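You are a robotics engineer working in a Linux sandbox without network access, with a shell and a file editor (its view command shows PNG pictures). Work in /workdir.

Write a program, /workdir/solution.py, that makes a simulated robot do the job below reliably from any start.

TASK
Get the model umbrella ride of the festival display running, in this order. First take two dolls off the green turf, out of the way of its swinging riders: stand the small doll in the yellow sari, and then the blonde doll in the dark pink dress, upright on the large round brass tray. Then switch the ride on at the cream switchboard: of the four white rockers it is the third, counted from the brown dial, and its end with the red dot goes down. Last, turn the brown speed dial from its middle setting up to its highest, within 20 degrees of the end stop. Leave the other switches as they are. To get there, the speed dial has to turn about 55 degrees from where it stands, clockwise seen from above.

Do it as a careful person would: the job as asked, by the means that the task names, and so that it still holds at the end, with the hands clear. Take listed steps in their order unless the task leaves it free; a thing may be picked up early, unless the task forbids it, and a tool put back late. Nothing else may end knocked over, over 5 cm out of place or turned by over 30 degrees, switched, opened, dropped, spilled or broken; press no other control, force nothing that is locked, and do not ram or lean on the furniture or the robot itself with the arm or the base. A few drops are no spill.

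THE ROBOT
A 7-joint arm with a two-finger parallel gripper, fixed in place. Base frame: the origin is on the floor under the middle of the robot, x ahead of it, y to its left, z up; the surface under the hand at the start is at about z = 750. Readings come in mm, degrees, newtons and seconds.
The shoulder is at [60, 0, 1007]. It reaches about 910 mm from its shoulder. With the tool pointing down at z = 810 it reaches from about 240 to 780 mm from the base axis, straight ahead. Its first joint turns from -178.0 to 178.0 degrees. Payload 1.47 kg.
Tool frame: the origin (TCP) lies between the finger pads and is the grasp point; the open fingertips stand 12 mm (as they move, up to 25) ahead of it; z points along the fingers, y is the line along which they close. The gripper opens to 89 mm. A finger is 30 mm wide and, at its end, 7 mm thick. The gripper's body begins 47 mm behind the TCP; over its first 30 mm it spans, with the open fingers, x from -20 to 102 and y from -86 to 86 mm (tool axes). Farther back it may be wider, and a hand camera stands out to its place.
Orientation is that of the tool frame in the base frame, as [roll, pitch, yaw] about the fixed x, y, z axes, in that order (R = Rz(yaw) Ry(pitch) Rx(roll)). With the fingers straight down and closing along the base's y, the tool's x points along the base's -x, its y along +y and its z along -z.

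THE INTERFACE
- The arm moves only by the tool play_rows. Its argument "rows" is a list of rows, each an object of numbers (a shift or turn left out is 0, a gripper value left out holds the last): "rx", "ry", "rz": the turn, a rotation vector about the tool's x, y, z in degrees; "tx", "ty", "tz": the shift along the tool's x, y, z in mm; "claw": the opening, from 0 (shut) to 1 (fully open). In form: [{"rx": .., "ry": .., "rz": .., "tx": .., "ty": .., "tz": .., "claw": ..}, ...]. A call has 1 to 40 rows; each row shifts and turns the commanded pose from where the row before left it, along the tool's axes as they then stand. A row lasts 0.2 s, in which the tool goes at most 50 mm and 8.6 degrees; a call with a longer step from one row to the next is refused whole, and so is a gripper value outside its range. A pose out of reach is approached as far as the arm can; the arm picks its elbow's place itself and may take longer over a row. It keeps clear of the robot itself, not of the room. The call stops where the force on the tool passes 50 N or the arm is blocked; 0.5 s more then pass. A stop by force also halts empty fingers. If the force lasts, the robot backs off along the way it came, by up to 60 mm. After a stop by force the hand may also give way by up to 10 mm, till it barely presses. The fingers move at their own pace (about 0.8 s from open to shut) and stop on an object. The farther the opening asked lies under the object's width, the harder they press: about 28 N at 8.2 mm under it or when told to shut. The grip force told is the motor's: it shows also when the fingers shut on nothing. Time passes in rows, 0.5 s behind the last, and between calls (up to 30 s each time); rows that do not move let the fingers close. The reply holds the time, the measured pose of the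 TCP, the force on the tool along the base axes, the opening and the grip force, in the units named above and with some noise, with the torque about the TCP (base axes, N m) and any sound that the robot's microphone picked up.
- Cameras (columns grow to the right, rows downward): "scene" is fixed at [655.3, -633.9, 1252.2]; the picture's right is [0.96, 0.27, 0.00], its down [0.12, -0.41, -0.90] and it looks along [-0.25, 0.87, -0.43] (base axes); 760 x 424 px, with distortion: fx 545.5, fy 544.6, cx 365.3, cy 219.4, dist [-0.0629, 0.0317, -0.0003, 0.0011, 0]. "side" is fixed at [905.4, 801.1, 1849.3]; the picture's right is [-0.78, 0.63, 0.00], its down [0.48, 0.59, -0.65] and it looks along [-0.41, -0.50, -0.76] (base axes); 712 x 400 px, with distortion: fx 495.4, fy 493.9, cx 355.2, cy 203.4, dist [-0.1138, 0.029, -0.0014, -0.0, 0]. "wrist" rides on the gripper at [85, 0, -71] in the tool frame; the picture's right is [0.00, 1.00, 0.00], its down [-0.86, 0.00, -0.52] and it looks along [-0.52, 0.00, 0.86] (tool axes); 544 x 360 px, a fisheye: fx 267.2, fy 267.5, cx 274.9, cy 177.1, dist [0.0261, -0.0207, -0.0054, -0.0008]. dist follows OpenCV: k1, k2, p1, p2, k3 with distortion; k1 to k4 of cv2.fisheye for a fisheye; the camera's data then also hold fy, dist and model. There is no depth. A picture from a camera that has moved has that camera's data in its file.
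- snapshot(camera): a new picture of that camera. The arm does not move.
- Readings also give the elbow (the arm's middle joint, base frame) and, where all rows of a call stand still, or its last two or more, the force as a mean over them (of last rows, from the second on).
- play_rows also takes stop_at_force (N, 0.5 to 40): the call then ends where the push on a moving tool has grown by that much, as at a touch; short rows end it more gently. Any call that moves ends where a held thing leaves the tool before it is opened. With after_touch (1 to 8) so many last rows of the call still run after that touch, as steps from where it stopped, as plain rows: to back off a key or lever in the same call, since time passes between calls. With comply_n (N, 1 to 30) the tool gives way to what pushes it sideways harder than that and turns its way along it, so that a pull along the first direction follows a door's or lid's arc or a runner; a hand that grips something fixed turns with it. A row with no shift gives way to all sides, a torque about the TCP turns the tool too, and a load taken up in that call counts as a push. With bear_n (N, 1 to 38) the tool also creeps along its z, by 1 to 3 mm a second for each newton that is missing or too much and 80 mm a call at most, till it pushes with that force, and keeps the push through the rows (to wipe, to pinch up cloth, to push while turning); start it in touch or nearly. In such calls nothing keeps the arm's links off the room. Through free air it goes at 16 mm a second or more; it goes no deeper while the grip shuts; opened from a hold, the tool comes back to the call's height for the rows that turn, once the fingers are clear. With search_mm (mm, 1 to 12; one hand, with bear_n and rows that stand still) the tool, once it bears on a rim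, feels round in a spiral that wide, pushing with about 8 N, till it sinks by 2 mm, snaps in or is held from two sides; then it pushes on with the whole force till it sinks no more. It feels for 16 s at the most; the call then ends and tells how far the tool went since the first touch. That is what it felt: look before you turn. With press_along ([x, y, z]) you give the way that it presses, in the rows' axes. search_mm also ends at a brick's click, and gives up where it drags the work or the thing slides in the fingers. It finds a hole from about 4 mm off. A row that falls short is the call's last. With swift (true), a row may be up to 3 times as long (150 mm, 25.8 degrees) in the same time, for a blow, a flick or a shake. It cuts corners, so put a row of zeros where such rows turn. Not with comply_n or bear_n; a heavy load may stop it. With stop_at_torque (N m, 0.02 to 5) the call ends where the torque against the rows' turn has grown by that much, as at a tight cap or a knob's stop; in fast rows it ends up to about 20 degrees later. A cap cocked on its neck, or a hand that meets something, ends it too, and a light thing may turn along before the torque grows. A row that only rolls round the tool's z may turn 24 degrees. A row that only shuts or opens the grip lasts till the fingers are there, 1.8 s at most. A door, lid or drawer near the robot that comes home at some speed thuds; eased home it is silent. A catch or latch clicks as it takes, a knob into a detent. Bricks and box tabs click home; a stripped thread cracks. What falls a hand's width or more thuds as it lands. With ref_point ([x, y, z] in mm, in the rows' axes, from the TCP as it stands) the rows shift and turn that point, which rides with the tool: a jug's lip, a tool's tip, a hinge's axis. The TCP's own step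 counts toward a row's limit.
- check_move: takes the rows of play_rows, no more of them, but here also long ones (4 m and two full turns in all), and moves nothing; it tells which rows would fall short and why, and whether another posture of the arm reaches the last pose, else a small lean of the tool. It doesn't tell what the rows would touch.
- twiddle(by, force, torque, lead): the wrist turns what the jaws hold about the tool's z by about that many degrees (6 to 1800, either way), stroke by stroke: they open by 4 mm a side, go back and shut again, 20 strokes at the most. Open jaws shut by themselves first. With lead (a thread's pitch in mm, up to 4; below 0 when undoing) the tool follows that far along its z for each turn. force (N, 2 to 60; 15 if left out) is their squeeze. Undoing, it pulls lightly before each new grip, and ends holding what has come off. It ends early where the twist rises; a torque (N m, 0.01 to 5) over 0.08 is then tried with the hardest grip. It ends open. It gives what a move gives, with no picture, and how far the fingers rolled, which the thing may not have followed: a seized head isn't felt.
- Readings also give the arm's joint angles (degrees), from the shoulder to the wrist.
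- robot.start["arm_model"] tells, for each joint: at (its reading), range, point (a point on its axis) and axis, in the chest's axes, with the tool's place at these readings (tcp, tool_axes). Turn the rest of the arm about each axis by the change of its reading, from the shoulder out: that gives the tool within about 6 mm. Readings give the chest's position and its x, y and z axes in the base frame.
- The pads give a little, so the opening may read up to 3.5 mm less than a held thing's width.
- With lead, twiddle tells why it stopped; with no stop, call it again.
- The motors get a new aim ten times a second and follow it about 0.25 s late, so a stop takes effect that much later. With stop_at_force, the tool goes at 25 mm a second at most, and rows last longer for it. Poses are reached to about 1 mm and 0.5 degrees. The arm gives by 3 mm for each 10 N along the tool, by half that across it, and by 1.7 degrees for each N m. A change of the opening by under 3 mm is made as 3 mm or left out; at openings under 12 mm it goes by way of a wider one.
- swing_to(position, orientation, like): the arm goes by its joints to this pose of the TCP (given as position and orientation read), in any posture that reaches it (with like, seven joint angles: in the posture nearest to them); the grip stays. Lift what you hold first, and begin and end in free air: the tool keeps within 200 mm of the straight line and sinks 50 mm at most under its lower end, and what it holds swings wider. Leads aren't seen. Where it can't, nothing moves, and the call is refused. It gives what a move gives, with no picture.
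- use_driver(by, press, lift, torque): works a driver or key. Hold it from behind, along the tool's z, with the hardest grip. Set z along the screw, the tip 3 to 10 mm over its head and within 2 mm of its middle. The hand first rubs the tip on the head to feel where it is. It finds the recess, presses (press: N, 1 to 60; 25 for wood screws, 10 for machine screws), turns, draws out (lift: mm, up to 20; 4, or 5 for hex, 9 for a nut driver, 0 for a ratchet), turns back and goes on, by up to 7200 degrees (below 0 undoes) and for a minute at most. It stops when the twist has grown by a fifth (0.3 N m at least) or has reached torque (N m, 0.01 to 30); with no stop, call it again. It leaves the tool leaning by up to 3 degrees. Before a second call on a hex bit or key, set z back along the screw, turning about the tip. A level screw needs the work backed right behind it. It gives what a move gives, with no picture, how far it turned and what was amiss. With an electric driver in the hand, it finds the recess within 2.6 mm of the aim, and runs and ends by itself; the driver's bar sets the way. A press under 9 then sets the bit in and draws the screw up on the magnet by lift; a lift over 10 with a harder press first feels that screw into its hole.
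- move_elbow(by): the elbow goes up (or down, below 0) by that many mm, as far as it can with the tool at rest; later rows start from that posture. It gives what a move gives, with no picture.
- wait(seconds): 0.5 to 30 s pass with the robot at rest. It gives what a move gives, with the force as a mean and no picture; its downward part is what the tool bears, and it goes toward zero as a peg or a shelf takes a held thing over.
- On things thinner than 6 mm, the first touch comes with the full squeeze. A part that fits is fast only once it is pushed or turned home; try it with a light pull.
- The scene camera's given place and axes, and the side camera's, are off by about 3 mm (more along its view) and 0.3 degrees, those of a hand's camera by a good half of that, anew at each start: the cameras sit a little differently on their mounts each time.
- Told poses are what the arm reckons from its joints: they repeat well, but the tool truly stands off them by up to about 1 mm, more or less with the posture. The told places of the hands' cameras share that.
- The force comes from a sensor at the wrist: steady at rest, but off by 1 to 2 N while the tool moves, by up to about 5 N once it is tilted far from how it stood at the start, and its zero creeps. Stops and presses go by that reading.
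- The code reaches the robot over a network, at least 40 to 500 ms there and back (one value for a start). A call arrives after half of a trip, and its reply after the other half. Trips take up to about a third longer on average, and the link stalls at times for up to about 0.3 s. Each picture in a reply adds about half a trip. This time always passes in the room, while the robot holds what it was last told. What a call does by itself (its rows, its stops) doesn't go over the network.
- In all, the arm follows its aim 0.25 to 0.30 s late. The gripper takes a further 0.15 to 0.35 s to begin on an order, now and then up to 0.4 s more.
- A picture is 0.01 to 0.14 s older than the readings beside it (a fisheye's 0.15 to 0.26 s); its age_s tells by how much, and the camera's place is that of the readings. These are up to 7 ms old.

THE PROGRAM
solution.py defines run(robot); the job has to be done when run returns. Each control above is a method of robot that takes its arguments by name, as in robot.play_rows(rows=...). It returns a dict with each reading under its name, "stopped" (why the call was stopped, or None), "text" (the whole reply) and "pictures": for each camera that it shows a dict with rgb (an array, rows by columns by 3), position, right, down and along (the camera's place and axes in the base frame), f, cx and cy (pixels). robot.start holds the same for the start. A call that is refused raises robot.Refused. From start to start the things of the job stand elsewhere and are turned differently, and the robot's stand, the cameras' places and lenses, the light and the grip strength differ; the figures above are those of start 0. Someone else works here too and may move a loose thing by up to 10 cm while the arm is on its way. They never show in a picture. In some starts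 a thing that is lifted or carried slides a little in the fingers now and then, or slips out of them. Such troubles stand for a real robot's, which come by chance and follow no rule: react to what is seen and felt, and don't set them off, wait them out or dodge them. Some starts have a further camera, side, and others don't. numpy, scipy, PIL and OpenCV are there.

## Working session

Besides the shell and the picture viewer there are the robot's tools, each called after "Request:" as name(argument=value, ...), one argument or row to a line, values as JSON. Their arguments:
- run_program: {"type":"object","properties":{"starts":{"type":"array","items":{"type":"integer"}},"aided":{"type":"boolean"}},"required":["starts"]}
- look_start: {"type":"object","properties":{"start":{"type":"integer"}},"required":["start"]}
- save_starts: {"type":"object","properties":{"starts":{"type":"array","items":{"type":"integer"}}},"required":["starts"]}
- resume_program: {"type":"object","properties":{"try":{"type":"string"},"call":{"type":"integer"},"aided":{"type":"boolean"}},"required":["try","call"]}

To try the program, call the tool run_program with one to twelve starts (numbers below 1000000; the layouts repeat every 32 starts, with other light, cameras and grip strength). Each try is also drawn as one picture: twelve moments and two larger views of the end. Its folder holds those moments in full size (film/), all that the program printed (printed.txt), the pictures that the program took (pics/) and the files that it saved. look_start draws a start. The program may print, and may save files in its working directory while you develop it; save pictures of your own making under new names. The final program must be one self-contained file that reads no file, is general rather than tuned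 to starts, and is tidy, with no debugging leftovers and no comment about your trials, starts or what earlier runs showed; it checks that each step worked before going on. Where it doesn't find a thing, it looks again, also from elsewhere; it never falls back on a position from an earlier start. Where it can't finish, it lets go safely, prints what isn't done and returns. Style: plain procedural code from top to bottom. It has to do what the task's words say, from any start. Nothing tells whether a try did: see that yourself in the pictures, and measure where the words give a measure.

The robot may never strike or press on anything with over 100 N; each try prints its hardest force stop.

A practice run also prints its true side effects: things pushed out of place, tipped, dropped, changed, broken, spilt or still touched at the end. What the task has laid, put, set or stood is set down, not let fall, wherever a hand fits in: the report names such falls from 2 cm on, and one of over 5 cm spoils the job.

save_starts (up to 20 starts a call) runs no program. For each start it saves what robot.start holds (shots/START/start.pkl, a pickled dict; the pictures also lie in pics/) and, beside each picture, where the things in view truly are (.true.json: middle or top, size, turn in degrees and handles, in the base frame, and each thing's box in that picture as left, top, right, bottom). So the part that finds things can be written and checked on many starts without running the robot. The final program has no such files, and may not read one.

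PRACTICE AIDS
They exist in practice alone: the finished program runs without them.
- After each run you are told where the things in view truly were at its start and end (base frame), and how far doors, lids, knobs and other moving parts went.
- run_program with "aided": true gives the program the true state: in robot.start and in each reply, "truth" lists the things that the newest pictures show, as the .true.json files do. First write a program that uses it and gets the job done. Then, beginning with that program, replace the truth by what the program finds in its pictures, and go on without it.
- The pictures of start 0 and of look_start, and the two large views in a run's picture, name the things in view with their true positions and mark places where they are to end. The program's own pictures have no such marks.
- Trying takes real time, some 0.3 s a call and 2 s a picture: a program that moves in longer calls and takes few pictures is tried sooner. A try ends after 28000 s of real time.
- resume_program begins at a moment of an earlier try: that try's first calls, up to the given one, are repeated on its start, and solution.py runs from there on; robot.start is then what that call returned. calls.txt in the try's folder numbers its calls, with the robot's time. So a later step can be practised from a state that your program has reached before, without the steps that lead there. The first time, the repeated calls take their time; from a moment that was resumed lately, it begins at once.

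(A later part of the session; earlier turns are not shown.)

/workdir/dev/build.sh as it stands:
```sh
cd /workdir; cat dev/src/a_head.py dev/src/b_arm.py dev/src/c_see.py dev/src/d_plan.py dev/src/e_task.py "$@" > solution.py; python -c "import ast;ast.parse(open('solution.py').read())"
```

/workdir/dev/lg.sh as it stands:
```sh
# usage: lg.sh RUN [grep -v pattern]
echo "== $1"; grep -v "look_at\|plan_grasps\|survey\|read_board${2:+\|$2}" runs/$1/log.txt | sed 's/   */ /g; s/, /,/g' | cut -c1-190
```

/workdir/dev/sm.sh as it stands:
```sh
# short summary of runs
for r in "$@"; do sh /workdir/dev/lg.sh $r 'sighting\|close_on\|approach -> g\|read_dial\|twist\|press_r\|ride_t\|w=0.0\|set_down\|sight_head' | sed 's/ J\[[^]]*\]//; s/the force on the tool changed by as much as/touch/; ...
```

```bash
cd /workdir && for r in 025_start320 025_start322 025_start325 025_start328; do sh dev/lg.sh $r 'close_on\|read_dial\|twist\|press_r\|ride_t\|sight_head\|left the tool' | sed 's/ J\[[^]]*\]//; s/the force on the tool changed by as much as/touch/; s/heard=None//; s/ the commanded//' | cut -c1-140; done
```

```text
== 025_start320
 36.1 sighting -> pose([687,356,841] y-82 t0 q1.80 tot12453) [ye 690,357,756 y-89 t0]
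 36.1 sighting -> pose([662,59,841] y88 t0 q2.10 tot16924) [bl 664,60,756 y87 t0]
 71.1 BELIEF the doll in the yellow sari off by [ 5. 90. 0.]
 77.8 sighting -> pose([690,356,841] y-92 t0 q1.64 tot10358) [ye 690,357,756 y-89 t0]
 77.8 approach -> None tcp[586,414,953] w88.8 g0.0 [ye 690,357,756 y-89 t0]
 77.8 take -> False tcp[586,414,953] w88.8 g0.0 [ye 690,357,756 y-89 t0]
 91.2 sighting -> pose([690,355,841] y-98 t0 q1.73 tot14053) [ye 690,357,756 y-89 t0]
 108.9 sighting -> pose([690,355,841] y-98 t0 q1.77 tot20766) [ye 690,357,756 y-89 t0]
 116.6 sighting -> pose([690,356,841] y-93 t0 q1.83 tot30932) [ye 690,357,756 y-89 t0]
 121.2 sighting -> pose([691,356,841] y-94 t0 q1.83 tot42766) [ye 690,357,756 y-89 t0]
 128.6 approach -> grasp(z132 up0 az49 tilt50 S) tcp[692,353,888] w88.8 g0.1 [ye 690,357,756 y-89 t0]
 147.6 take -> True tcp[692,353,925] w29.3 g26.0 [ye 694,356,795 y-87 t2]
 147.6 BELIEF tray off by [ 20. -22. 0.]
 155.4 carry -> True tcp[327,394,927] w29.3 g25.9 [ye 325,396,796 y-12 t2]
 156.8 follow_tray -> True [ye 325,396,796 y-13 t2]
 159.9 carry -> True tcp[305,409,926] w29.3 g25.8 [ye 302,411,795 y-13 t2]
 176.2 set_down -> None tcp[339,359,940] w88.8 g0.0 [ye 306,406,754 y-18 t0]
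 186.4 sighting -> pose([307,404,839] y-11 t0 q1.32 tot10364) [ye 306,406,754 y-18 t0]
 214.8 BELIEF the blonde doll off by [-16. 62. 0.]
 228.1 sighting -> pose([661,60,841] y89 t0 q2.01 tot10865) [bl 664,60,756 y87 t0]
 228.1 approach -> None tcp[602,162,1015] w88.8 g0.0 [bl 664,60,756 y87 t0]
 228.1 take -> False tcp[602,162,1015] w88.8 g0.0 [bl 664,60,756 y87 t0]
 241.0 sighting -> pose([661,58,841] y87 t0 q2.05 tot18926) [bl 664,60,756 y87 t0]
 249.2 sighting -> pose([663,58,841] y87 t0 q1.98 tot26151) [bl 664,60,756 y87 t0]
 257.9 sighting -> pose([662,58,841] y88 t0 q2.00 tot36552) [bl 664,60,756 y87 t0]
 262.3 sighting -> pose([661,58,841] y87 t0 q2.02 tot52269) [bl 664,60,756 y87 t0]
 269.4 approach -> grasp(z145 up0 az-55 tilt30 S) tcp[660,51,900] w88.8 g0.0 [bl 664,60,756 y87 t0]
 286.9 take -> True tcp[659,51,939] w58.3 g27.9 [bl 662,59,793 y87 t2]
 286.9 BELIEF tray off by [ 2. 90. 0.]
 300.7 carry -> True tcp[362,403,943] w58.3 g27.1 [bl 367,409,796 y57 t1]
 302.1 follow_tray -> True [bl 367,409,796 y57 t1]
 309.5 carry -> True tcp[375,330,943] w58.3 g27.6 [bl 381,335,796 y57 t2]
 318.7 ! call162 row 24: touch  z=900.7 F=[-0.2,0.2,0.2] w=58.3 [ye 304,409,754 y-12 t0][bl 381,336,753 y57 t2]
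 326.8 set_down -> None tcp[371,370,970] w86.9 g0.1 [bl 384,334,754 y52 t0]
 346.8 sighting -> pose([382,334,839] y56 t0 q1.75 tot14401) [bl 384,334,754 y52 t0]
 346.8 sighting -> pose([302,407,839] y-12 t0 q1.20 tot8545) [ye 304,409,754 y-12 t0]
 367.2 ! call187 row 11: touch  z=837.4 F=[-0.1,-0.2,0.5] w=0.0 [ye 304,409,754 y-12 t0][bl 384,334,754 y52 t0]
 373.4 ! call191 heard=click z=833.2 F=[-0.1,-0.3,3.6] w=0.0 [ye 304,409,754 y-12 t0][bl 384,334,754 y52 t0]
== 025_start322
 25.1 sighting -> pose([621,312,841] y-44 t0 q1.75 tot11301) [ye 622,311,756 y-40 t0]
 25.1 sighting -> pose([882,-119,841] y-26 t0 q2.00 tot16509) [bl 883,-121,756 y-26 t0]
 55.1 BELIEF the doll in the yellow sari off by [ 54. -36. 0.]
 65.4 sighting -> pose([622,312,841] y-44 t0 q1.67 tot7849) [ye 622,311,756 y-40 t0]
 65.4 approach -> None tcp[602,240,988] w88.7 g0.0 [ye 622,311,756 y-40 t0]
 65.4 take -> False tcp[602,240,988] w88.7 g0.0 [ye 622,311,756 y-40 t0]
 79.5 sighting -> pose([621,312,841] y-44 t0 q1.72 tot15209) [ye 622,311,756 y-40 t0]
 86.2 sighting -> pose([620,312,841] y-37 t0 q1.81 tot22678) [ye 622,311,756 y-40 t0]
 93.0 sighting -> pose([620,312,841] y-35 t0 q1.79 tot29386) [ye 622,311,756 y-40 t0]
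 96.2 sighting -> pose([620,312,841] y-41 t0 q1.75 tot37694) [ye 622,311,756 y-40 t0]
 102.1 approach -> grasp(z132 up0 az79 tilt30 S) tcp[624,311,888] w88.7 g0.1 [ye 622,311,756 y-40 t0]
 118.6 take -> True tcp[623,310,926] w32.8 g17.8 [ye 623,310,797 y-46 t2]
 118.6 BELIEF tray off by [ 7. -87. 0.]
 130.4 carry -> True tcp[270,-298,927] w32.8 g17.0 [ye 270,-300,798 y-46 t2]
 131.5 follow_tray -> True [ye 270,-299,798 y-46 t2]
 134.6 carry -> True tcp[286,-239,926] w32.8 g18.0 [ye 287,-240,797 y-32 t2]
 148.6 set_down -> None tcp[290,-280,958] w88.7 g0.1 [ye 278,-241,754 y-36 t0]
 164.6 sighting -> pose([280,-241,839] y-39 t0 q1.68 tot12004) [ye 278,-241,754 y-36 t0]
 184.5 BELIEF the blonde doll off by [-41. -50. 0.]
 195.3 sighting -> pose([882,-121,841] y-26 t0 q1.94 tot10143) [bl 883,-121,756 y-26 t0]
 195.3 approach -> None tcp[771,-150,1014] w88.7 g0.2 [bl 883,-121,756 y-26 t0]
 195.3 take -> False tcp[771,-150,1014] w88.7 g0.2 [bl 883,-121,756 y-26 t0]
 205.3 sighting -> pose([882,-120,841] y-25 t0 q1.94 tot15106) [bl 883,-121,756 y-26 t0]
 220.2 sighting -> pose([882,-120,841] y-26 t0 q1.99 tot23415) [bl 883,-121,756 y-26 t0]
 226.3 sighting -> pose([881,-121,841] y-26 t0 q1.98 tot33601) [bl 883,-121,756 y-26 t0]
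 229.5 sighting -> pose([882,-120,841] y-26 t0 q1.97 tot48012) [bl 883,-121,756 y-26 t0]
 235.7 approach -> grasp(z145 up0 az2 tilt40 S) tcp[876,-115,900] w88.7 g0.1 [bl 883,-121,756 y-26 t0]
 254.1 take -> True tcp[875,-115,938] w58.3 g18.6 [bl 884,-118,793 y-26 t1]
 254.1 BELIEF tray off by [ 22. -83. 0.]
 267.4 carry -> True tcp[346,-230,942] w58.3 g19.1 [bl 339,-232,796 y-161 t2]
 268.4 follow_tray -> True [bl 339,-232,796 y-161 t2]
 275.7 carry -> True tcp[328,-149,942] w58.3 g19.3 [bl 321,-149,795 y-176 t3]
 283.4 ! call170 row 23: touch  z=899.7 F=[0.2,0.5,0.6] w=58.3 [ye 278,-244,754 y-44 t0][bl 321,-149,753 y-176 t3]
 290.0 set_down -> None tcp[372,-122,961] w86.8 g0.0 [bl 324,-146,754 y-177 t0]
 300.8 sighting -> pose([327,-148,839] y-174 t0 q1.11 tot9166) [bl 324,-146,754 y-177 t0]
 300.8 sighting -> pose([280,-244,839] y-54 t0 q1.74 tot11052) [ye 278,-244,754 y-44 t0]
 319.9 ! call192 row 10: touch  z=837.9 F=[0.0,0.2,1.5] w=0.0 [ye 278,-244,754 y-44 t0][bl 324,-146,754 y-177 t0]
 324.2 ! call195 heard=click z=833.8 F=[0.3,0.4,0.8] w=0.0 [ye 278,-244,754 y-44 t0][bl 324,-146,754 y-177 t0]
== 025_start325
 28.6 sighting -> pose([560,418,841] y74 t0 q1.90 tot12088) [ye 559,419,756 y75 t0]
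 28.6 sighting -> pose([866,60,841] y172 t0 q1.90 tot19755) [bl 864,61,756 y170 t0]
 59.2 BELIEF the doll in the yellow sari off by [ 55. -39. 0.]
 71.3 sighting -> pose([559,417,841] y71 t0 q1.64 tot7328) [ye 559,419,756 y75 t0]
 71.3 approach -> None tcp[569,429,1001] w88.8 g0.0 [ye 559,419,756 y75 t0]
 71.3 take -> False tcp[569,429,1001] w88.8 g0.0 [ye 559,419,756 y75 t0]
 82.1 sighting -> pose([560,419,841] y70 t0 q2.05 tot16675) [ye 559,419,756 y75 t0]
 89.1 sighting -> pose([559,418,841] y63 t0 q1.95 tot23357) [ye 559,419,756 y75 t0]
 96.7 sighting -> pose([560,418,841] y75 t0 q1.89 tot30237) [ye 559,419,756 y75 t0]
 100.7 sighting -> pose([560,418,841] y75 t0 q1.83 tot38853) [ye 559,419,756 y75 t0]
 107.3 approach -> grasp(z132 up0 az40 tilt30 S) tcp[559,421,889] w88.8 g0.1 [ye 559,419,756 y75 t0]
 124.1 take -> True tcp[559,421,926] w30.4 g20.6 [ye 558,420,793 y76 t2]
 124.1 BELIEF tray off by [16. 51. 0.]
 129.8 carry -> True tcp[303,478,926] w30.4 g20.9 [ye 302,477,793 y76 t2]
 131.1 follow_tray -> True [ye 303,477,793 y76 t2]
 135.6 carry -> True tcp[287,428,927] w30.4 g20.5 [ye 285,428,794 y46 t2]
 144.8 ! call87 row 4: the force on the tool passed its limit at 50  z=887.3 F=[0.2,-0.4,-0.2] w=45.9 [ye 284,425,753 y48 t2][bl 864,61,756 
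 148.8 set_down -> None tcp[247,420,957] w88.8 g0.0 [ye 287,420,754 y48 t0]
 159.6 sighting -> pose([288,418,839] y54 t0 q1.45 tot11448) [ye 287,420,754 y48 t0]
 183.6 BELIEF the blonde doll off by [50. 48. 0.]
 194.1 sighting -> pose([864,60,841] y172 t0 q1.88 tot13563) [bl 864,61,756 y170 t0]
 194.1 approach -> None tcp[824,92,985] w88.8 g0.0 [bl 864,61,756 y170 t0]
 194.1 take -> False tcp[824,92,985] w88.8 g0.0 [bl 864,61,756 y170 t0]
 203.9 sighting -> pose([864,61,841] y173 t0 q1.84 tot21004) [bl 864,61,756 y170 t0]
 211.2 sighting -> pose([863,60,841] y172 t0 q1.86 tot29704) [bl 864,61,756 y170 t0]
 218.7 sighting -> pose([863,60,841] y173 t0 q1.93 tot41491) [bl 864,61,756 y170 t0]
 223.0 sighting -> pose([864,60,841] y172 t0 q1.98 tot57798) [bl 864,61,756 y170 t0]
 229.7 approach -> grasp(z145 up0 az14 tilt40 S) tcp[871,58,901] w88.8 g0.0 [bl 864,61,756 y170 t0]
 243.9 take -> True tcp[871,58,939] w58.4 g22.8 [bl 864,59,794 y170 t1]
 243.9 BELIEF tray off by [ 25. -30. 0.]
 257.0 carry -> True tcp[356,306,942] w58.4 g22.7 [bl 360,299,798 y-55 t1]
 258.2 follow_tray -> True [bl 360,299,798 y-55 t1]
 261.1 carry -> True tcp[351,343,943] w58.4 g22.3 [bl 354,336,798 y-55 t1]
 269.9 ! call161 row 24: touch  z=898.9 F=[0.3,0.0,0.4] w=58.4 [ye 287,420,754 y48 t0][bl 353,337,754 y-55 t1]
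 277.1 set_down -> None tcp[393,317,960] w88.8 g0.0 [bl 351,336,754 y-55 t0]
 298.3 sighting -> pose([351,336,839] y-57 t0 q1.30 tot8936) [bl 351,336,754 y-55 t0]
 298.3 sighting -> pose([288,418,839] y64 t0 q1.32 tot7777) [ye 287,420,754 y48 t0]
 323.6 ! call189 row 11: touch  z=837.6 F=[-0.1,-0.1,0.8] w=0.0 [ye 287,420,754 y48 t0][bl 351,336,754 y-55 t0]
 329.3 ! call193 row 3: the force on the tool passed its limit at 50 heard=click z=833.2 F=[-0.2,-0.1,1.2] w=0.0 [ye 287,420,754 y48 t0][bl 
== 025_start328
 26.4 sighting -> pose([730,305,841] y49 t0 q1.77 tot14273) [ye 731,301,756 y54 t0]
 26.4 sighting -> pose([786,-163,841] y-31 t0 q1.95 tot16948) [bl 786,-168,756 y-31 t0]
 56.1 BELIEF the doll in the yellow sari off by [-87. -34. 0.]
 66.5 sighting -> pose([728,304,841] y57 t0 q1.79 tot8807) [ye 731,301,756 y54 t0]
 66.5 approach -> None tcp[582,259,1000] w88.8 g0.0 [ye 731,301,756 y54 t0]
 66.5 take -> False tcp[582,259,1000] w88.8 g0.0 [ye 731,301,756 y54 t0]
 75.3 sighting -> pose([731,304,841] y53 t0 q1.86 tot12449) [ye 731,301,756 y54 t0]
 87.4 sighting -> pose([732,304,841] y54 t0 q1.98 tot19669) [ye 731,301,756 y54 t0]
 92.8 sighting -> pose([731,304,841] y57 t0 q1.92 tot26501) [ye 731,301,756 y54 t0]
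 96.3 sighting -> pose([730,304,841] y58 t0 q1.80 tot34218) [ye 731,301,756 y54 t0]
 102.3 approach -> grasp(z132 up0 az5 tilt30 S) tcp[732,308,889] w88.8 g0.1 [ye 731,301,756 y54 t0]
 119.4 take -> True tcp[731,308,925] w31.5 g17.1 [ye 732,303,789 y54 t2]
 119.4 BELIEF tray off by [-26. -33. 0.]
 124.0 carry -> False tcp[561,254,928] w16.0 g20.8 [ye 590,247,748 y25 t13]
 126.8 ! call83 row 6: touch  z=921.0 F=[0.8,0.1,-0.8] w=11.2 [ye 590,251,741 y29 t15][bl 786,-168,756 y-31 t0]
 133.5 set_down -> None tcp[528,277,990] w88.8 g0.0 [ye 598,270,756 y30 t0]
 141.1 follow_tray -> True
 141.1 sighting -> pose([597,274,841] y27 t0 q1.95 tot14772) [ye 598,270,756 y30 t0]
 145.6 sighting -> pose([598,273,841] y37 t0 q1.88 tot21503) [ye 598,270,756 y30 t0]
 148.7 sighting -> pose([598,274,841] y27 t0 q1.76 tot29591) [ye 598,270,756 y30 t0]
 154.4 approach -> grasp(z132 up0 az-3 tilt30 S) tcp[599,277,888] w88.8 g0.1 [ye 598,270,756 y30 t0]
 170.7 take -> True tcp[600,277,926] w30.5 g21.0 [ye 604,274,785 y34 t10]
 181.1 carry -> True tcp[314,-173,928] w30.5 g21.0 [ye 310,-172,786 y-131 t10]
 188.0 ! call122 row 21: touch  z=890.9 F=[0.1,0.7,1.3] w=30.5 [ye 310,-172,750 y-131 t10][bl 786,-168,756 y-31 t0]
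 194.5 set_down -> None tcp[355,-164,960] w88.8 g0.1 [ye 297,-168,754 y-137 t0]
 204.5 sighting -> pose([300,-166,839] y-148 t0 q1.62 tot11698) [ye 297,-168,754 y-137 t0]
 221.7 BELIEF the blonde doll off by [ 49. -83. 0.]
 232.1 sighting -> pose([787,-166,841] y-33 t0 q1.72 tot9794) [bl 786,-168,756 y-31 t0]
 232.1 approach -> None tcp[765,-222,1013] w88.8 g0.0 [bl 786,-168,756 y-31 t0]
 232.1 take -> False tcp[765,-222,1013] w88.8 g0.0 [bl 786,-168,756 y-31 t0]
 240.8 sighting -> pose([786,-163,841] y-28 t0 q1.93 tot18195) [bl 786,-168,756 y-31 t0]
 254.1 sighting -> pose([786,-163,841] y-29 t0 q1.91 tot26403) [bl 786,-168,756 y-31 t0]
 260.6 sighting -> pose([786,-164,841] y-29 t0 q1.88 tot35379) [bl 786,-168,756 y-31 t0]
 263.5 sighting -> pose([786,-164,841] y-30 t0 q1.82 tot48097) [bl 786,-168,756 y-31 t0]
 269.5 approach -> grasp(z145 up0 az-12 tilt30 S) tcp[780,-158,900] w88.8 g0.2 [bl 786,-168,756 y-31 t0]
 281.9 take -> True tcp[780,-159,939] w58.5 g18.6 [bl 788,-165,793 y-31 t2]
 281.9 BELIEF tray off by [ 12. -85. 0.]
 290.0 carry -> True tcp[354,-165,943] w58.5 g18.8 [bl 357,-162,793 y74 t4]
 291.1 follow_tray -> True [bl 357,-162,793 y74 t4]
 295.5 carry -> True tcp[336,-89,943] w58.5 g19.0 [bl 338,-85,792 y89 t4]
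 302.9 ! call197 row 22: touch  z=902.9 F=[1.1,-0.1,1.0] w=58.5 [ye 297,-168,754 y-137 t0][bl 338,-85,752 y89 t4]
 310.2 set_down -> None tcp[347,-127,972] w88.8 g0.2 [bl 342,-90,754 y85 t0]
 319.3 sighting -> pose([339,-88,839] y90 t0 q1.15 tot10486) [bl 342,-90,754 y85 t0]
 319.3 sighting -> pose([295,-164,839] y-146 t0 q1.84 tot12206) [ye 297,-168,754 y-137 t0]
 335.4 ! call219 row 11: touch  z=838.2 F=[0.4,0.1,0.1] w=0.0 [ye 297,-168,754 y-137 t0][bl 342,-90,754 y85 t0]
 340.2 ! call223 heard=click z=832.3 F=[1.6,1.0,1.4] w=0.0 [ye 297,-168,754 y-137 t0][bl 342,-90,754 y85 t0]
```

```bash
cd /workdir && grep -h -o "passed its limit[^.]*" -r runs/*/calls.txt runs/*/printed.txt 2>/dev/null | sort | uniq -c | head; grep -H "passed its limit" runs/*/log.txt | sed 's/  */ /g' | cut -c1-190; grep -n "" runs/025_start325/calls.txt | sed -n '85,89p;188,195p' | cut -c1-260
```

```text
runs/009_start1/log.txt: touch t=63.4 tcp=[311. 403. 902.] w=17.5 g=17.3 F=[1.2 2.6 2.7] | [314.0, 396.0, 845.0] yaw 171.0 tilt 10 z [753.0, 937.0] [] stopped in row 17: the force on the too
runs/009_start5/log.txt: shut t=57.9 tcp=[559. 427. 903.] w=24.0 g=18.7 F=[0.4 0.2 0. ] | [556.0, 419.0, 841.0] yaw 67.0 tilt 1 z [756.0, 927.0] [] stopped in row 9: the force on the tool pa
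runs/010_start15/log.txt: push t=158.2 tcp=[593.3 68.2 833.4] az=0.3 w=0.0 F=[-0.1 0.1 1.2] T=[-0.05 0.06 -0.03] 24.0 60.0 {'heard': 'click'} stopped in row 1: the force on the tool passed i
runs/015_start3/log.txt: 79.9 ! call52 stopped in row 19: the force on the tool passed its limit at 50 N (the heard=None z=886.6 F=[1.3, -0.2, -0.8] w=32.4 [ye 370,186,753 y-162 t4][bl 876,3
runs/017_start2/log.txt: 303.2 ! call197 row 5: the force on the tool passed its limit at 50 heard=None z=825.5 F=[-0.9, 0.9, 2.5] w=0.0 [ye 297,-237,754 y114 t0][bl 317,-144,754 y-162 t0]
runs/017_start2/log.txt: 342.6 ! call227 row 5: the force on the tool passed its limit at 50 heard=None z=825.6 F=[-1.2, 0.9, 2.6] w=0.0 [ye 297,-237,754 y114 t0][bl 317,-144,754 y-162 t0]
runs/017_start6/log.txt: 83.9 ! call54 row 2: the force on the tool passed its limit at 50 heard=None z=885.6 F=[-1.7, 0.3, -0.5] w=40.7 [ye 302,152,753 y-116 t3][bl 779,6,756 y38 t0]
runs/019_start12/log.txt: 245.4 ! call155 row 3: the force on the tool passed its limit at 50 heard=click z=833.1 F=[0.1, -0.3, -0.1] w=0.0 [ye 292,256,754 y132 t0][bl 323,166,754 y-40 t0]
runs/021_start11/log.txt: 290.6 ! call149 row 4: the force on the tool passed its limit at 50 heard=click z=834.1 F=[0.2, 0.3, 0.1] w=0.0 [ye 330,135,754 y71 t0][bl 344,53,754 y131 t0]
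runs/023_start36/log.txt: 87.1 ! call55 row 2: the force on the tool passed its limit at 50 heard=None z=886.4 F=[0.8, -0.6, 0.5] w=40.8 [ye 707,440,754 y96 t4][bl 859,-115,756 y-80 t0]
runs/025_start325/log.txt: 144.8 ! call87 row 4: the force on the tool passed its limit at 50 heard=None z=887.3 F=[0.2, -0.4, -0.2] w=45.9 [ye 284,425,753 y48 t2][bl 864,61,756 y170 t0]
runs/025_start325/log.txt: 329.3 ! call193 row 3: the force on the tool passed its limit at 50 heard=click z=833.2 F=[-0.2, -0.1, 1.2] w=0.0 [ye 287,420,754 y48 t0][bl 351,336,754 y-55 t0]
85:85 138.4 s wait
86:86 143.2 s play_rows
87:87 144.8 s play_rows
88:88 146.6 s play_rows
89:89 146.9 s check_move
188:188 320.7 s wait
189:189 323.6 s play_rows
190:190 324.9 s play_rows
191:191 326.3 s play_rows
192:192 327.7 s play_rows
193:193 329.3 s play_rows
194:194 331.1 s play_rows
195:195 333.2 s play_rows
```

```bash
cd /workdir && grep -h "passed its limit" runs/009_start1/log.txt runs/010_start15/log.txt | sed 's/.*stopped in/stopped in/' | cut -c1-400; sh dev/build.sh dev/spy.py
```

```text
stopped in row 17: the force on the tool passed its limit at
stopped in row 1: the force on the tool passed its limit at 
```

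Request:
run_program(
  starts=[641,643,644,646,649,651,652,654],
)

```text
start 641: the program ran to its end; ended at 295 s after 187 calls; force stops 1, the hardest at 50 N; side effects: none; picture: runs/026_start641/film.png
truly, at the start (base frame, mm): yellow sari doll middle [656.0, 614.0, 841.0], turned -142.0 degrees; large brass tray middle [317.0, 358.0, 760.0], turned 5.0 degrees; blonde doll middle [849.0, 289.0, 842.0], turned 164.0 degrees; umbrella switch middle [574.0, 68.0, 802.0], turned to -0.0 degrees (shut 0.0, open 24.0); speed dial middle [575.0, -93.0, 813.0], turned to 60.0 degrees (shut 0.0, open 120.0); carousel switch middle [574.0, 21.0, 802.0], turned to -0.0 degrees (shut 0.0, open 24.0); lights switch middle [576.0, -26.0, 802.0], turned to 24.0 degrees (shut 0.0, open 24.0); swing switch middle [575.0, 115.0, 802.0], turned to -0.0 degrees (shut 0.0, open 24.0); small potted plant middle [525.0, 286.0, 825.0], turned -90.0 degrees; sponge middle [300.0, -140.0, 766.0]; ride switchboard cord middle [569.0, -274.0, 765.0]
truly, at the end (base frame, mm): yellow sari doll middle [298.0, 399.0, 839.0], turned 165.0 degrees; large brass tray middle [317.0, 358.0, 760.0], turned 5.0 degrees; blonde doll middle [344.0, 307.0, 840.0], turned -59.0 degrees; umbrella switch middle [576.0, 68.0, 802.0], turned to 24.0 degrees (shut 0.0, open 24.0); speed dial middle [575.0, -93.0, 813.0], turned to 114.1 degrees (shut 0.0, open 120.0); lights switch middle [576.0, -26.0, 802.0], turned to 24.0 degrees (shut 0.0, open 24.0); carousel switch middle [574.0, 21.0, 802.0], turned to -0.0 degrees (shut 0.0, open 24.0); swing switch middle [575.0, 115.0, 802.0], turned to -0.0 degrees (shut 0.0, open 24.0)
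truly, parts that move: umbrella switch turns from 0 (shut) to 24 (open) degrees: -0 at the start, -0 to 24 on the way, 24 at the end; speed dial turns from 0 (shut) to 120 (open) degrees: 60 at the start, 59.9 to 114.1 on the way, 114.1 at the end; carousel switch turns from 0 (shut) to 24 (open) degrees: -0 at the start, -0 to -0 on the way, -0 at the end; lights switch turns from 0 (shut) to 24 (open) degrees: 24 at the start, 24 to 24 on the way, 24 at the end; swing switch turns from 0 (shut) to 24 (open) degrees: -0 at the start, -0 to -0 on the way, -0 at the end; spray bottle trigger turns from 0 (shut) to 20 (open) degrees: -0 at the start, -0 to -0 on the way, -0 at the end; canopy tassel turns from -60 (shut) to 60 (open) degrees: 0 at the start, 0 to 2.2 on the way, 2.2 at the end; umbrella ride canopy turns from 0 (shut) to 360 (open) degrees: -0 at the start, -0 to 1864.7 on the way, 1864.7 at the end
The job is done.

start 643: the program ran to its end; ended at 339 s after 184 calls; force stops 0; side effects: none; picture: runs/026_start643/film.png
truly, at the start (base frame, mm): yellow sari doll middle [544.0, 532.0, 841.0], turned -77.0 degrees; large brass tray middle [371.0, 136.0, 760.0], turned 11.0 degrees; blonde doll middle [876.0, 310.0, 842.0], turned 134.0 degrees; umbrella switch middle [574.0, 18.0, 802.0], turned to -0.0 degrees (shut 0.0, open 24.0); speed dial middle [575.0, -143.0, 813.0], turned to 60.0 degrees (shut 0.0, open 120.0)
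truly, at the end (base frame, mm): yellow sari doll middle [372.0, 174.0, 839.0], turned -5.0 degrees; large brass tray middle [371.0, 136.0, 760.0], turned 11.0 degrees; blonde doll middle [406.0, 77.0, 840.0], turned -166.0 degrees; umbrella switch middle [576.0, 18.0, 802.0], turned to 24.0 degrees (shut 0.0, open 24.0); speed dial middle [575.0, -143.0, 813.0], turned to 113.7 degrees (shut 0.0, open 120.0); blonde doll's right arm middle [433.0, 102.0, 849.0], turned to 61.9 degrees (shut 0.0, open 130.0); lights switch middle [576.0, -76.0, 802.0], turned to 24.0 degrees (shut 0.0, open 24.0); blonde doll's left arm middle [384.0, 75.0, 839.0], turned to 6.0 degrees (shut 0.0, open 130.0); carousel switch middle [574.0, -29.0, 802.0], turned to -0.0 degrees (shut 0.0, open 24.0); swing switch middle [574.0, 65.0, 802.0], turned to -0.0 degrees (shut 0.0, open 24.0)
truly, parts that move: umbrella switch turns from 0 (shut) to 24 (open) degrees: -0 at the start, -0 to 24 on the way, 24 at the end; speed dial turns from 0 (shut) to 120 (open) degrees: 60 at the start, 59.9 to 113.9 on the way, 113.7 at the end; spray bottle trigger turns from 0 (shut) to 20 (open) degrees: -0 at the start, -0 to -0 on the way, -0 at the end; lights switch turns from 0 (shut) to 24 (open) degrees: 24 at the start, 24 to 24 on the way, 24 at the end; carousel switch turns from 0 (shut) to 24 (open) degrees: -0 at the start, -0 to -0 on the way, -0 at the end; swing switch turns from 0 (shut) to 24 (open) degrees: -0 at the start, -0 to -0 on the way, -0 at the end; umbrella ride canopy turns from 0 (shut) to 360 (open) degrees: -0 at the start, -0 to 3066.3 on the way, 3066.3 at the end; canopy tassel turns from -60 (shut) to 60 (open) degrees: -0 at the start, -0 to 2.1 on the way,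 2.1 at the end
The job is done.

start 644: the program ran to its end; ended at 332 s after 187 calls; force stops 1, the hardest at 50 N; side effects: none; picture: runs/026_start644/film.png
truly, at the start (base frame, mm): yellow sari doll middle [711.0, 444.0, 841.0], turned 100.0 degrees; large brass tray middle [357.0, -144.0, 760.0], turned -96.0 degrees; blonde doll middle [859.0, -115.0, 842.0], turned -80.0 degrees; umbrella switch middle [624.0, -282.0, 802.0], turned to -0.0 degrees (shut 0.0, open 24.0); speed dial middle [625.0, -443.0, 813.0], turned to 60.0 degrees (shut 0.0, open 120.0); small potted plant middle [623.0, 35.0, 825.0], turned -90.0 degrees; swing switch middle [624.0, -235.0, 802.0], turned to -0.0 degrees (shut 0.0, open 24.0)
truly, at the end (base frame, mm): yellow sari doll middle [357.0, -182.0, 839.0], turned 148.0 degrees; large brass tray middle [357.0, -144.0, 760.0], turned -96.0 degrees; blonde doll middle [363.0, -80.0, 840.0], turned -172.0 degrees; umbrella switch middle [625.0, -282.0, 802.0], turned to 24.0 degrees (shut 0.0, open 24.0); speed dial middle [625.0, -443.0, 813.0], turned to 115.0 degrees (shut 0.0, open 120.0); blonde doll's right arm middle [392.0, -58.0, 849.0], turned to 61.9 degrees (shut 0.0, open 130.0); blonde doll's left arm middle [341.0, -80.0, 839.0], turned to 6.0 degrees (shut 0.0, open 130.0); swing switch middle [624.0, -235.0, 802.0], turned to -0.0 degrees (shut 0.0, open 24.0); carousel switch middle [624.0, -329.0, 802.0], turned to -0.0 degrees (shut 0.0, open 24.0)
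truly, parts that move: umbrella switch turns from 0 (shut) to 24 (open) degrees: -0 at the start, -0 to 24 on the way, 24 at the end; speed dial turns from 0 (shut) to 120 (open) degrees: 60 at the start, 60 to 115 on the way, 115 at the end; swing switch turns from 0 (shut) to 24 (open) degrees: -0 at the start, -0 to -0 on the way, -0 at the end; canopy tassel turns from -60 (shut) to 60 (open) degrees: 0 at the start, 0 to 2.3 on the way, 2.3 at the end; umbrella ride canopy turns from 0 (shut) to 360 (open) degrees: -0 at the start, -0 to 2875 on the way, 2875 at the end; blue-frocked doll rider turns from -70 (shut) to 70 (open) degrees: -0 at the start, -0 to 8.6 on the way, 3.2 at the end; rose-frocked doll rider turns from -70 (shut) to 70 (open) degrees: -0 at the start, -0 to 8.4 on the way, 3.2 at the end; black-hatted doll rider turns from -70 (shut) to 70 (open) degrees: 0 at the start, 0 to 3.6 on the way, 3.6 at the end
The job is done.

start 646: the program ran to its end; ended at 334 s after 215 calls; force stops 0; side effects: none; picture: runs/026_start646/film.png
truly, at the start (base frame, mm): yellow sari doll middle [609.0, 333.0, 841.0], turned 124.0 degrees; large brass tray middle [298.0, 103.0, 760.0], turned 177.0 degrees; blonde doll middle [779.0, 6.0, 842.0], turned 38.0 degrees; umbrella switch middle [574.0, -232.0, 802.0], turned to -0.0 degrees (shut 0.0, open 24.0); speed dial middle [575.0, -393.0, 813.0], turned to 60.0 degrees (shut 0.0, open 120.0); small potted plant middle [535.0, -14.0, 825.0], turned -90.0 degrees; swing switch middle [574.0, -185.0, 802.0], turned to -0.0 degrees (shut 0.0, open 24.0); canopy tassel middle [767.0, 167.0, 1005.0], turned to 0.0 degrees (shut -60.0, open 60.0)
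truly, at the end (base frame, mm): yellow sari doll middle [296.0, 152.0, 839.0], turned -114.0 degrees; large brass tray middle [298.0, 103.0, 760.0], turned 177.0 degrees; blonde doll middle [322.0, 59.0, 840.0], turned 143.0 degrees; umbrella switch middle [575.0, -232.0, 802.0], turned to 24.0 degrees (shut 0.0, open 24.0); speed dial middle [575.0, -393.0, 813.0], turned to 115.7 degrees (shut 0.0, open 120.0); carousel switch middle [574.0, -279.0, 802.0], turned to -0.0 degrees (shut 0.0, open 24.0); lights switch middle [575.0, -326.0, 802.0], turned to 24.0 degrees (shut 0.0, open 24.0); swing switch middle [574.0, -185.0, 802.0], turned to -0.0 degrees (shut 0.0, open 24.0); small potted plant middle [535.0, -14.0, 825.0], turned -90.0 degrees
truly, parts that move: umbrella switch turns from 0 (shut) to 24 (open) degrees: -0 at the start, -0 to 24 on the way, 24 at the end; speed dial turns from 0 (shut) to 120 (open) degrees: 60 at the start, 60 to 115.7 on the way, 115.7 at the end; swing switch turns from 0 (shut) to 24 (open) degrees: -0 at the start, -0 to -0 on the way, -0 at the end; canopy tassel turns from -60 (shut) to 60 (open) degrees: 0 at the start, 0 to 2.2 on the way, 2.2 at the end; carousel switch turns from 0 (shut) to 24 (open) degrees: -0 at the start, -0 to -0 on the way, -0 at the end; lights switch turns from 0 (shut) to 24 (open) degrees: 24 at the start, 24 to 24 on the way, 24 at the end; blonde doll's right arm turns from 0 (shut) to 130 (open) degrees: 62 at the start, 61.9 to 62 on the way, 61.9 at the end; canopy tassel turns from -60 (shut) to 60 (open) degrees: 0 at the start, 0 to 0 on the way, 0 at the end
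The job is done.

start 649: the program ran to its end; ended at 286 s after 178 calls; force stops 0; side effects: none; picture: runs/026_start649/film.png
truly, at the start (base frame, mm): yellow sari doll middle [781.0, 266.0, 841.0], turned 158.0 degrees; large brass tray middle [330.0, -168.0, 760.0], turned 87.0 degrees; blonde doll middle [801.0, -354.0, 842.0], turned -169.0 degrees; umbrella switch middle [574.0, -332.0, 802.0], turned to -0.0 degrees (shut 0.0, open 24.0); speed dial middle [575.0, -493.0, 813.0], turned to 60.0 degrees (shut 0.0, open 120.0); carousel switch middle [574.0, -379.0, 802.0], turned to -0.0 degrees (shut 0.0, open 24.0); swing switch middle [574.0, -285.0, 802.0], turned to -0.0 degrees (shut 0.0, open 24.0); lights switch middle [575.0, -426.0, 802.0], turned to 24.0 degrees (shut 0.0, open 24.0); sponge middle [300.0, -540.0, 766.0]; small potted plant middle [573.0, -84.0, 825.0], turned -90.0 degrees
truly, at the end (base frame, mm): yellow sari doll middle [300.0, -203.0, 839.0], turned 59.0 degrees; large brass tray middle [330.0, -168.0, 760.0], turned 87.0 degrees; blonde doll middle [385.0, -134.0, 840.0], turned 53.0 degrees; umbrella switch middle [575.0, -332.0, 802.0], turned to 24.0 degrees (shut 0.0, open 24.0); speed dial middle [575.0, -493.0, 813.0], turned to 114.5 degrees (shut 0.0, open 120.0); blonde doll's right arm middle [380.0, -170.0, 849.0], turned to 61.9 degrees (shut 0.0, open 130.0); blonde doll's left arm middle [401.0, -118.0, 839.0], turned to 6.0 degrees (shut 0.0, open 130.0); swing switch middle [574.0, -285.0, 802.0], turned to -0.0 degrees (shut 0.0, open 24.0); carousel switch middle [574.0, -379.0, 802.0], turned to -0.0 degrees (shut 0.0, open 24.0); lights switch middle [575.0,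 -426.0, 802.0], turned to 24.0 degrees (shut 0.0, open 24.0)
truly, parts that move: umbrella switch turns from 0 (shut) to 24 (open) degrees: -0 at the start, -0 to 24 on the way, 24 at the end; speed dial turns from 0 (shut) to 120 (open) degrees: 60 at the start, 59.9 to 114.5 on the way, 114.5 at the end; carousel switch turns from 0 (shut) to 24 (open) degrees: -0 at the start, -0 to -0 on the way, -0 at the end; swing switch turns from 0 (shut) to 24 (open) degrees: -0 at the start, -0 to -0 on the way, -0 at the end; lights switch turns from 0 (shut) to 24 (open) degrees: 24 at the start, 24 to 24 on the way, 24 at the end; canopy tassel turns from -60 (shut) to 60 (open) degrees: 0 at the start, 0 to 0 on the way, 0 at the end; umbrella ride canopy turns from 0 (shut) to 360 (open) degrees: -0 at the start, -0 to 2655.3 on the way, 2655.3 at the end; rose-frocked doll rider turns from -70 (shut) to 70 (open) degrees: -0 at the start, -0 to 6 on the way, 3.2 at the end
The job is done.

start 651: the program ran to its end; ended at 297 s after 186 calls; force stops 1, the hardest at 50 N; side effects: none; picture: runs/026_start651/film.png
truly, at the start (base frame, mm): yellow sari doll middle [683.0, 171.0, 841.0], turned 97.0 degrees; large brass tray middle [337.0, 98.0, 760.0], turned -122.0 degrees; blonde doll middle [893.0, -22.0, 842.0], turned 71.0 degrees; umbrella switch middle [574.0, -332.0, 802.0], turned to -0.0 degrees (shut 0.0, open 24.0); speed dial middle [575.0, -493.0, 813.0], turned to 60.0 degrees (shut 0.0, open 120.0); small potted plant middle [573.0, 52.0, 825.0], turned -90.0 degrees; clay dancer figurine middle [541.0, 437.0, 823.0], turned 2.0 degrees; blue-frocked doll rider middle [756.0, 159.0, 868.0], turned to -0.0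 degrees (shut -70.0, open 70.0); rose-frocked doll rider middle [756.0, 78.0, 868.0], turned to -0.0 degrees (shut -70.0, open 70.0); umbrella ride canopy middle [812.0, 119.0, 1041.0], turned to -0.0 degrees (shut 0.0, open 360.0)
truly, at the end (base frame, mm): yellow sari doll middle [340.0, 135.0, 839.0], turned 52.0 degrees; large brass tray middle [337.0, 98.0, 760.0], turned -122.0 degrees; blonde doll middle [331.0, 27.0, 840.0], turned 138.0 degrees; umbrella switch middle [575.0, -332.0, 802.0], turned to 24.0 degrees (shut 0.0, open 24.0); speed dial middle [575.0, -493.0, 813.0], turned to 115.0 degrees (shut 0.0, open 120.0); swing switch middle [574.0, -285.0, 802.0], turned to -0.0 degrees (shut 0.0, open 24.0); carousel switch middle [574.0, -379.0, 802.0], turned to -0.0 degrees (shut 0.0, open 24.0); lights switch middle [575.0, -426.0, 802.0], turned to 24.0 degrees (shut 0.0, open 24.0)
truly, parts that move: umbrella switch turns from 0 (shut) to 24 (open) degrees: -0 at the start, -0 to 24 on the way, 24 at the end; speed dial turns from 0 (shut) to 120 (open) degrees: 60 at the start, 60 to 115 on the way, 115 at the end; blue-frocked doll rider turns from -70 (shut) to 70 (open) degrees: -0 at the start, -0 to 8.6 on the way, 3.2 at the end; rose-frocked doll rider turns from -70 (shut) to 70 (open) degrees: -0 at the start, -0 to 8.3 on the way, 3.2 at the end; umbrella ride canopy turns from 0 (shut) to 360 (open) degrees: -0 at the start, -0 to 2515.2 on the way, 2515.2 at the end; swing switch turns from 0 (shut) to 24 (open) degrees: -0 at the start, -0 to -0 on the way, -0 at the end; carousel switch turns from 0 (shut) to 24 (open) degrees: -0 at the start, -0 to -0 on the way, -0 at the end; lights switch turns from 0 (shut) to 24 (open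) degrees: 24 at the start, 24 to 24 on the way, 24 at the end
The job is done.

start 652: the program ran to its end; ended at 467 s after 272 calls; force stops 0; side effects: none; picture: runs/026_start652/film.png
truly, at the start (base frame, mm): yellow sari doll middle [653.0, 468.0, 841.0], turned -121.0 degrees; large brass tray middle [300.0, 200.0, 760.0], turned 102.0 degrees; blonde doll middle [917.0, -95.0, 842.0], turned -158.0 degrees; umbrella switch middle [574.0, -132.0, 802.0], turned to -0.0 degrees (shut 0.0, open 24.0); speed dial middle [575.0, -293.0, 813.0], turned to 60.0 degrees (shut 0.0, open 120.0); small potted plant middle [540.0, 87.0, 825.0], turned -90.0 degrees; swing switch middle [574.0, -85.0, 802.0], turned to -0.0 degrees (shut 0.0, open 24.0); carousel switch middle [574.0, -179.0, 802.0], turned to -0.0 degrees (shut 0.0, open 24.0); lights switch middle [576.0, -226.0, 802.0], turned to 24.0 degrees (shut 0.0, open 24.0)
truly, at the end (base frame, mm): yellow sari doll middle [285.0, 258.0, 839.0], turned 142.0 degrees; large brass tray middle [300.0, 200.0, 760.0], turned 102.0 degrees; blonde doll middle [324.0, 158.0, 840.0], turned 40.0 degrees; umbrella switch middle [576.0, -132.0, 802.0], turned to 24.0 degrees (shut 0.0, open 24.0); speed dial middle [575.0, -293.0, 813.0], turned to 114.4 degrees (shut 0.0, open 120.0); carousel switch middle [574.0, -179.0, 802.0], turned to -0.0 degrees (shut 0.0, open 24.0); lights switch middle [576.0, -226.0, 802.0], turned to 24.0 degrees (shut 0.0, open 24.0); swing switch middle [574.0, -85.0, 802.0], turned to -0.0 degrees (shut 0.0, open 24.0)
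truly, parts that move: umbrella switch turns from 0 (shut) to 24 (open) degrees: -0 at the start, -0 to 24 on the way, 24 at the end; speed dial turns from 0 (shut) to 120 (open) degrees: 60 at the start, 60 to 114.5 on the way, 114.4 at the end; swing switch turns from 0 (shut) to 24 (open) degrees: -0 at the start, -0 to -0 on the way, -0 at the end; carousel switch turns from 0 (shut) to 24 (open) degrees: -0 at the start, -0 to -0 on the way, -0 at the end; lights switch turns from 0 (shut) to 24 (open) degrees: 24 at the start, 24 to 24 on the way, 24 at the end; spray bottle trigger turns from 0 (shut) to 20 (open) degrees: -0 at the start, -0 to -0 on the way, -0 at the end; canopy tassel turns from -60 (shut) to 60 (open) degrees: 0 at the start, 0 to 0 on the way, 0 at the end; umbrella ride canopy turns from 0 (shut) to 360 (open) degrees: -0 at the start, -0 to 2390.4 on the way, 2390.4 at the end
The job is done.

start 654: the program ran to its end; ended at 521 s after 367 calls; force stops 1, the hardest at 50 N; side effects: none; picture: runs/026_start654/film.png
truly, at the start (base frame, mm): yellow sari doll middle [632.0, 391.0, 841.0], turned 23.0 degrees; large brass tray middle [341.0, 211.0, 760.0], turned 138.0 degrees; blonde doll middle [909.0, -87.0, 842.0], turned 149.0 degrees; umbrella switch middle [574.0, -132.0, 802.0], turned to -0.0 degrees (shut 0.0, open 24.0); speed dial middle [575.0, -293.0, 813.0], turned to 60.0 degrees (shut 0.0, open 120.0); canopy tassel middle [767.0, 267.0, 1005.0], turned to 0.0 degrees (shut -60.0, open 60.0); small potted plant middle [573.0, 177.0, 825.0], turned -90.0 degrees; umbrella ride canopy middle [812.0, 319.0, 1041.0], turned to -0.0 degrees (shut 0.0, open 360.0); rose-frocked doll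 rider middle [756.0, 278.0, 868.0], turned to -0.0 degrees (shut -70.0, open 70.0); blue-frocked doll rider middle [756.0, 360.0, 868.0], turned to -0.0 degrees (shut -70.0, open 70.0); floral-frocked doll rider middle [833.0, 253.0, 868.0], turned to -0.0 degrees (shut -70.0, open 70.0); black-hatted doll rider middle [833.0, 384.0, 884.0], turned to 0.0 degrees (shut -70.0, open 70.0); swing switch middle [574.0, -85.0, 802.0], turned to -0.0 degrees (shut 0.0, open 24.0)
truly, at the end (base frame, mm): yellow sari doll middle [329.0, 254.0, 839.0], turned -57.0 degrees; large brass tray middle [341.0, 211.0, 760.0], turned 138.0 degrees; blonde doll middle [363.0, 151.0, 840.0], turned -61.0 degrees; umbrella switch middle [576.0, -132.0, 802.0], turned to 24.0 degrees (shut 0.0, open 24.0); speed dial middle [575.0, -293.0, 813.0], turned to 114.6 degrees (shut 0.0, open 120.0); carousel switch middle [574.0, -179.0, 802.0], turned to -0.0 degrees (shut 0.0, open 24.0); lights switch middle [576.0, -226.0, 802.0], turned to 24.0 degrees (shut 0.0, open 24.0); swing switch middle [574.0, -85.0, 802.0], turned to -0.0 degrees (shut 0.0, open 24.0)
truly, parts that move: umbrella switch turns from 0 (shut) to 24 (open) degrees: -0 at the start, -0 to 24 on the way, 24 at the end; speed dial turns from 0 (shut) to 120 (open) degrees: 60 at the start, 60 to 114.6 on the way, 114.6 at the end; canopy tassel turns from -60 (shut) to 60 (open) degrees: 0 at the start, 0 to 2.3 on the way, 2.3 at the end; umbrella ride canopy turns from 0 (shut) to 360 (open) degrees: -0 at the start, -0 to 3057.4 on the way, 3057.4 at the end; rose-frocked doll rider turns from -70 (shut) to 70 (open) degrees: -0 at the start, -0 to 8.2 on the way, 3.2 at the end; blue-frocked doll rider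 turns from -70 (shut) to 70 (open) degrees: -0 at the start, -0 to 8.4 on the way, 3.2 at the end; floral-frocked doll rider turns from -70 (shut) to 70 (open) degrees: -0 at the start, -0 to 3.2 on the way, 3.2 at the end; black-hatted doll rider turns from -70 (shut) to 70 (open) degrees: 0 at the start, 0 to 3.6 on the way, 3.6 at the end
While standing the blonde doll on the tray: there is no clear way to carry the blonde doll.
While standing the blonde doll on the tray: there is no clear way to carry the blonde doll.
The job is done.
```

```bash
cd /workdir && for r in 026_start654 026_start652; do sh dev/lg.sh $r 'close_on\|read_dial\|twist\|press_r\|ride_t\|sight_head\|left the tool\|sighting' | sed 's/the force on the tool changed by as much as/touch/; s/heard=None//; s/ the commanded//' | cut -c1-150; done; grep -H "passed its limit" runs/026*/log.txt | sed 's/  */ /g' | cut -c1-190; sh dev/sm.sh 026_start646
```

```text
== 026_start654
 84.4 approach -> grasp(z132 up0 az24 tilt30 S) tcp[636,394,889] w88.8 g0.1 J[34,32,1,98,-16,21,23] 
 100.8 take -> True tcp[635,395,926] w31.9 g19.3 J[33,28,2,97,-15,26,22] 
 109.0 carry -> True tcp[333,254,928] w31.9 g19.2 J[67,-9,-8,135,-32,68,125] 
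 125.5 set_down -> None tcp[307,286,957] w88.8 g0.0 J[74,-8,-9,129,-29,76,127] 
 185.3 approach -> grasp(z145 up0 az4 tilt50 S) tcp[917,-91,902] w88.8 g0.0 J[-6,64,-1,52,29,17,-34] 
 204.6 take -> True tcp[916,-90,938] w58.5 g19.1 J[-5,60,-2,52,28,20,-32] 
 204.6 carry RAISED Trouble('there is no clear way to carry the blonde doll')
 227.1 ! call165 row 21: touch  z=900.9 F=[0.0,-1.1,1.1] w=58.5 
 234.5 set_down -> None tcp[855,-95,952] w88.8 g0.1 J[-10,43,5,79,32,10,-41] 
 276.4 approach -> grasp(z145 up0 az4 tilt50 S) tcp[917,-92,900] w88.8 g0.2 J[-6,64,-1,52,29,17,-34] 
 290.9 take -> True tcp[917,-92,938] w58.5 g19.9 J[-5,61,-2,51,28,20,-31] 
 290.9 carry RAISED Trouble('there is no clear way to carry the blonde doll')
 313.7 ! call253 row 22: touch  z=900.2 F=[-0.2,-0.6,0.7] w=58.5 
 321.5 set_down -> None tcp[855,-96,952] w88.8 g0.3 J[-10,43,5,79,32,10,-41] 
 368.6 approach -> grasp(z145 up0 az-16 tilt60 S) tcp[918,-91,900] w88.8 g0.1 J[9,67,-25,60,13,-2,14] 
 383.4 take -> True tcp[918,-91,939] w58.0 g20.3 J[9,62,-26,61,12,2,14] 
 402.3 carry -> True tcp[360,158,941] w58.0 g20.1 J[-78,63,91,128,-6,79,-102] 
 410.7 ! call301 row 24: touch  z=898.0 F=[0.4,2.8,1.3] w=58.0 
 418.2 set_down -> None tcp[408,108,938] w86.8 g0.1 J[-74,64,86,115,-8,88,-106] 
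 459.8 ! call329 row 11: touch  z=838.4 F=[-0.8,-0.2,0.2] w=0.0 
 467.1 ! call334 row 3: the force on the tool passed its limit at 50 heard=click z=833.5 F=[-1.1,0.1,1.3] w=0.0 
== 026_start652
 77.8 approach -> grasp(z132 up0 az28 tilt30 S) tcp[653,468,888] w88.7 g0.1 J[31,44,11,79,-24,30,27] 
 96.0 take -> True tcp[653,469,927] w31.9 g21.2 J[30,41,12,77,-23,35,25] 
 104.1 carry -> True tcp[280,249,926] w30.8 g23.0 J[57,-6,5,131,-19,79,146] 
 119.5 set_down -> None tcp[271,288,957] w88.3 g0.1 J[58,-2,8,121,-18,86,148] 
 171.3 approach -> grasp(z145 up0 az4 tilt50 S) tcp[926,-92,900] w88.3 g0.0 J[-9,67,6,46,14,18,-25] 
 183.2 take -> True tcp[925,-92,938] w59.3 g22.7 J[-9,64,5,45,14,22,-23] 
 188.4 carry -> False tcp[694,-132,954] w39.5 g1.6 J[-68,36,55,102,28,37,-88] 
 205.9 set_down -> None tcp[651,-174,948] w88.7 g0.1 J[-78,34,58,107,30,40,-94] 
 252.3 approach -> grasp(z52 up0 az34 tilt40 R) tcp[800,-76,787] w88.7 g0.1 J[-40,63,42,81,-7,21,-54] 
 262.9 take -> True tcp[801,-76,825] w64.4 g24.5 J[-41,59,43,82,-6,24,-52] 
 269.9 carry -> True tcp[612,231,822] w64.4 g24.7 J[-28,67,62,78,-18,72,-100] 
 269.9 bring_nearer -> None tcp[612,231,822] w64.4 g24.7 J[-28,67,62,78,-18,72,-100] 
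 275.7 ! call158 row 21: touch  z=787.3 F=[0.2,-0.5,0.7] w=64.4 
 282.5 set_down -> None tcp[641,190,849] w88.7 g0.0 J[-26,67,61,66,-16,81,-103] 
 320.7 approach -> grasp(z145 up0 az142 tilt-30 S) tcp[540,302,786] w88.7 g0.0 J[4,41,44,107,-71,61,-55] 
 329.9 take -> True tcp[540,301,824] w67.6 g24.7 J[1,37,48,107,-67,64,-58] 
 337.9 carry -> True tcp[326,155,938] w67.6 g24.5 J[-28,60,80,99,-22,127,-152] 
 339.0 follow_slide -> True 
 344.4 carry -> True tcp[322,158,947] w67.6 g24.7 J[-84,49,94,134,4,80,-125] 
 352.2 ! call199 row 23: touch  z=906.7 F=[0.0,0.0,0.2] w=67.6 
 359.2 set_down -> None tcp[371,111,949] w87.2 g0.1 J[-79,50,87,122,1,88,-127] 
 416.0 ! call235 row 10: touch  z=838.4 F=[-0.3,-0.1,0.8] w=0.0 
 421.0 ! call239 heard=click z=833.0 F=[-0.6,0.5,2.9] w=0.0 
runs/026_start641/log.txt: 101.6 ! call62 row 19: the force on the tool passed its limit at 5 heard=None z=888.7 F=[0.0, -0.2, -0.2] w=30.5 
runs/026_start644/log.txt: 278.1 ! call154 row 3: the force on the tool passed its limit at 50 heard=click z=832.9 F=[0.7, -0.3, 2.0] w=0.0 
runs/026_start651/log.txt: 248.6 ! call153 row 3: the force on the tool passed its limit at 50 heard=click z=832.6 F=[-0.1, -0.1, 0.9] w=0.0 
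runs/026_start654/log.txt: 467.1 ! call334 row 3: the force on the tool passed its limit at 50 heard=click z=833.5 F=[-1.1, 0.1, 1.3] w=0.0 
== 026_start646
 80.8 ! call52 row 2: the held thing left the tool;  z=888.6 w=60.8 
 82.0 ! call53 row 2: the held thing left the tool;  z=888.6 w=48.0 
 84.1 ! call54 row 2: the held thing left the tool;  z=888.8 w=41.3 
 88.4 take -> True w31.2 g23.7 
 94.8 ! call59 row 24: the held thing left the tool;  z=928.2 w=21.6 
 94.8 carry -> False w21.6 g25.7 
 97.0 ! call61 row 3: touch  z=928.0 w=13.6 
 137.2 ! call89 row 2: the held thing left the tool;  z=882.4 w=52.8 
 141.4 take -> True w31.7 g21.3 
 147.0 carry -> True w31.7 g21.2 
 154.3 ! call98 row 20: touch  z=887.6 w=31.7 
 217.9 ! call141 row 2: the held thing left the tool;  z=900.3 w=63.7 
 225.2 take -> True w57.9 g22.7 
 237.0 carry -> True w57.9 g23.4 
 244.5 ! call154 row 22: touch  z=898.6 w=57.9 
```

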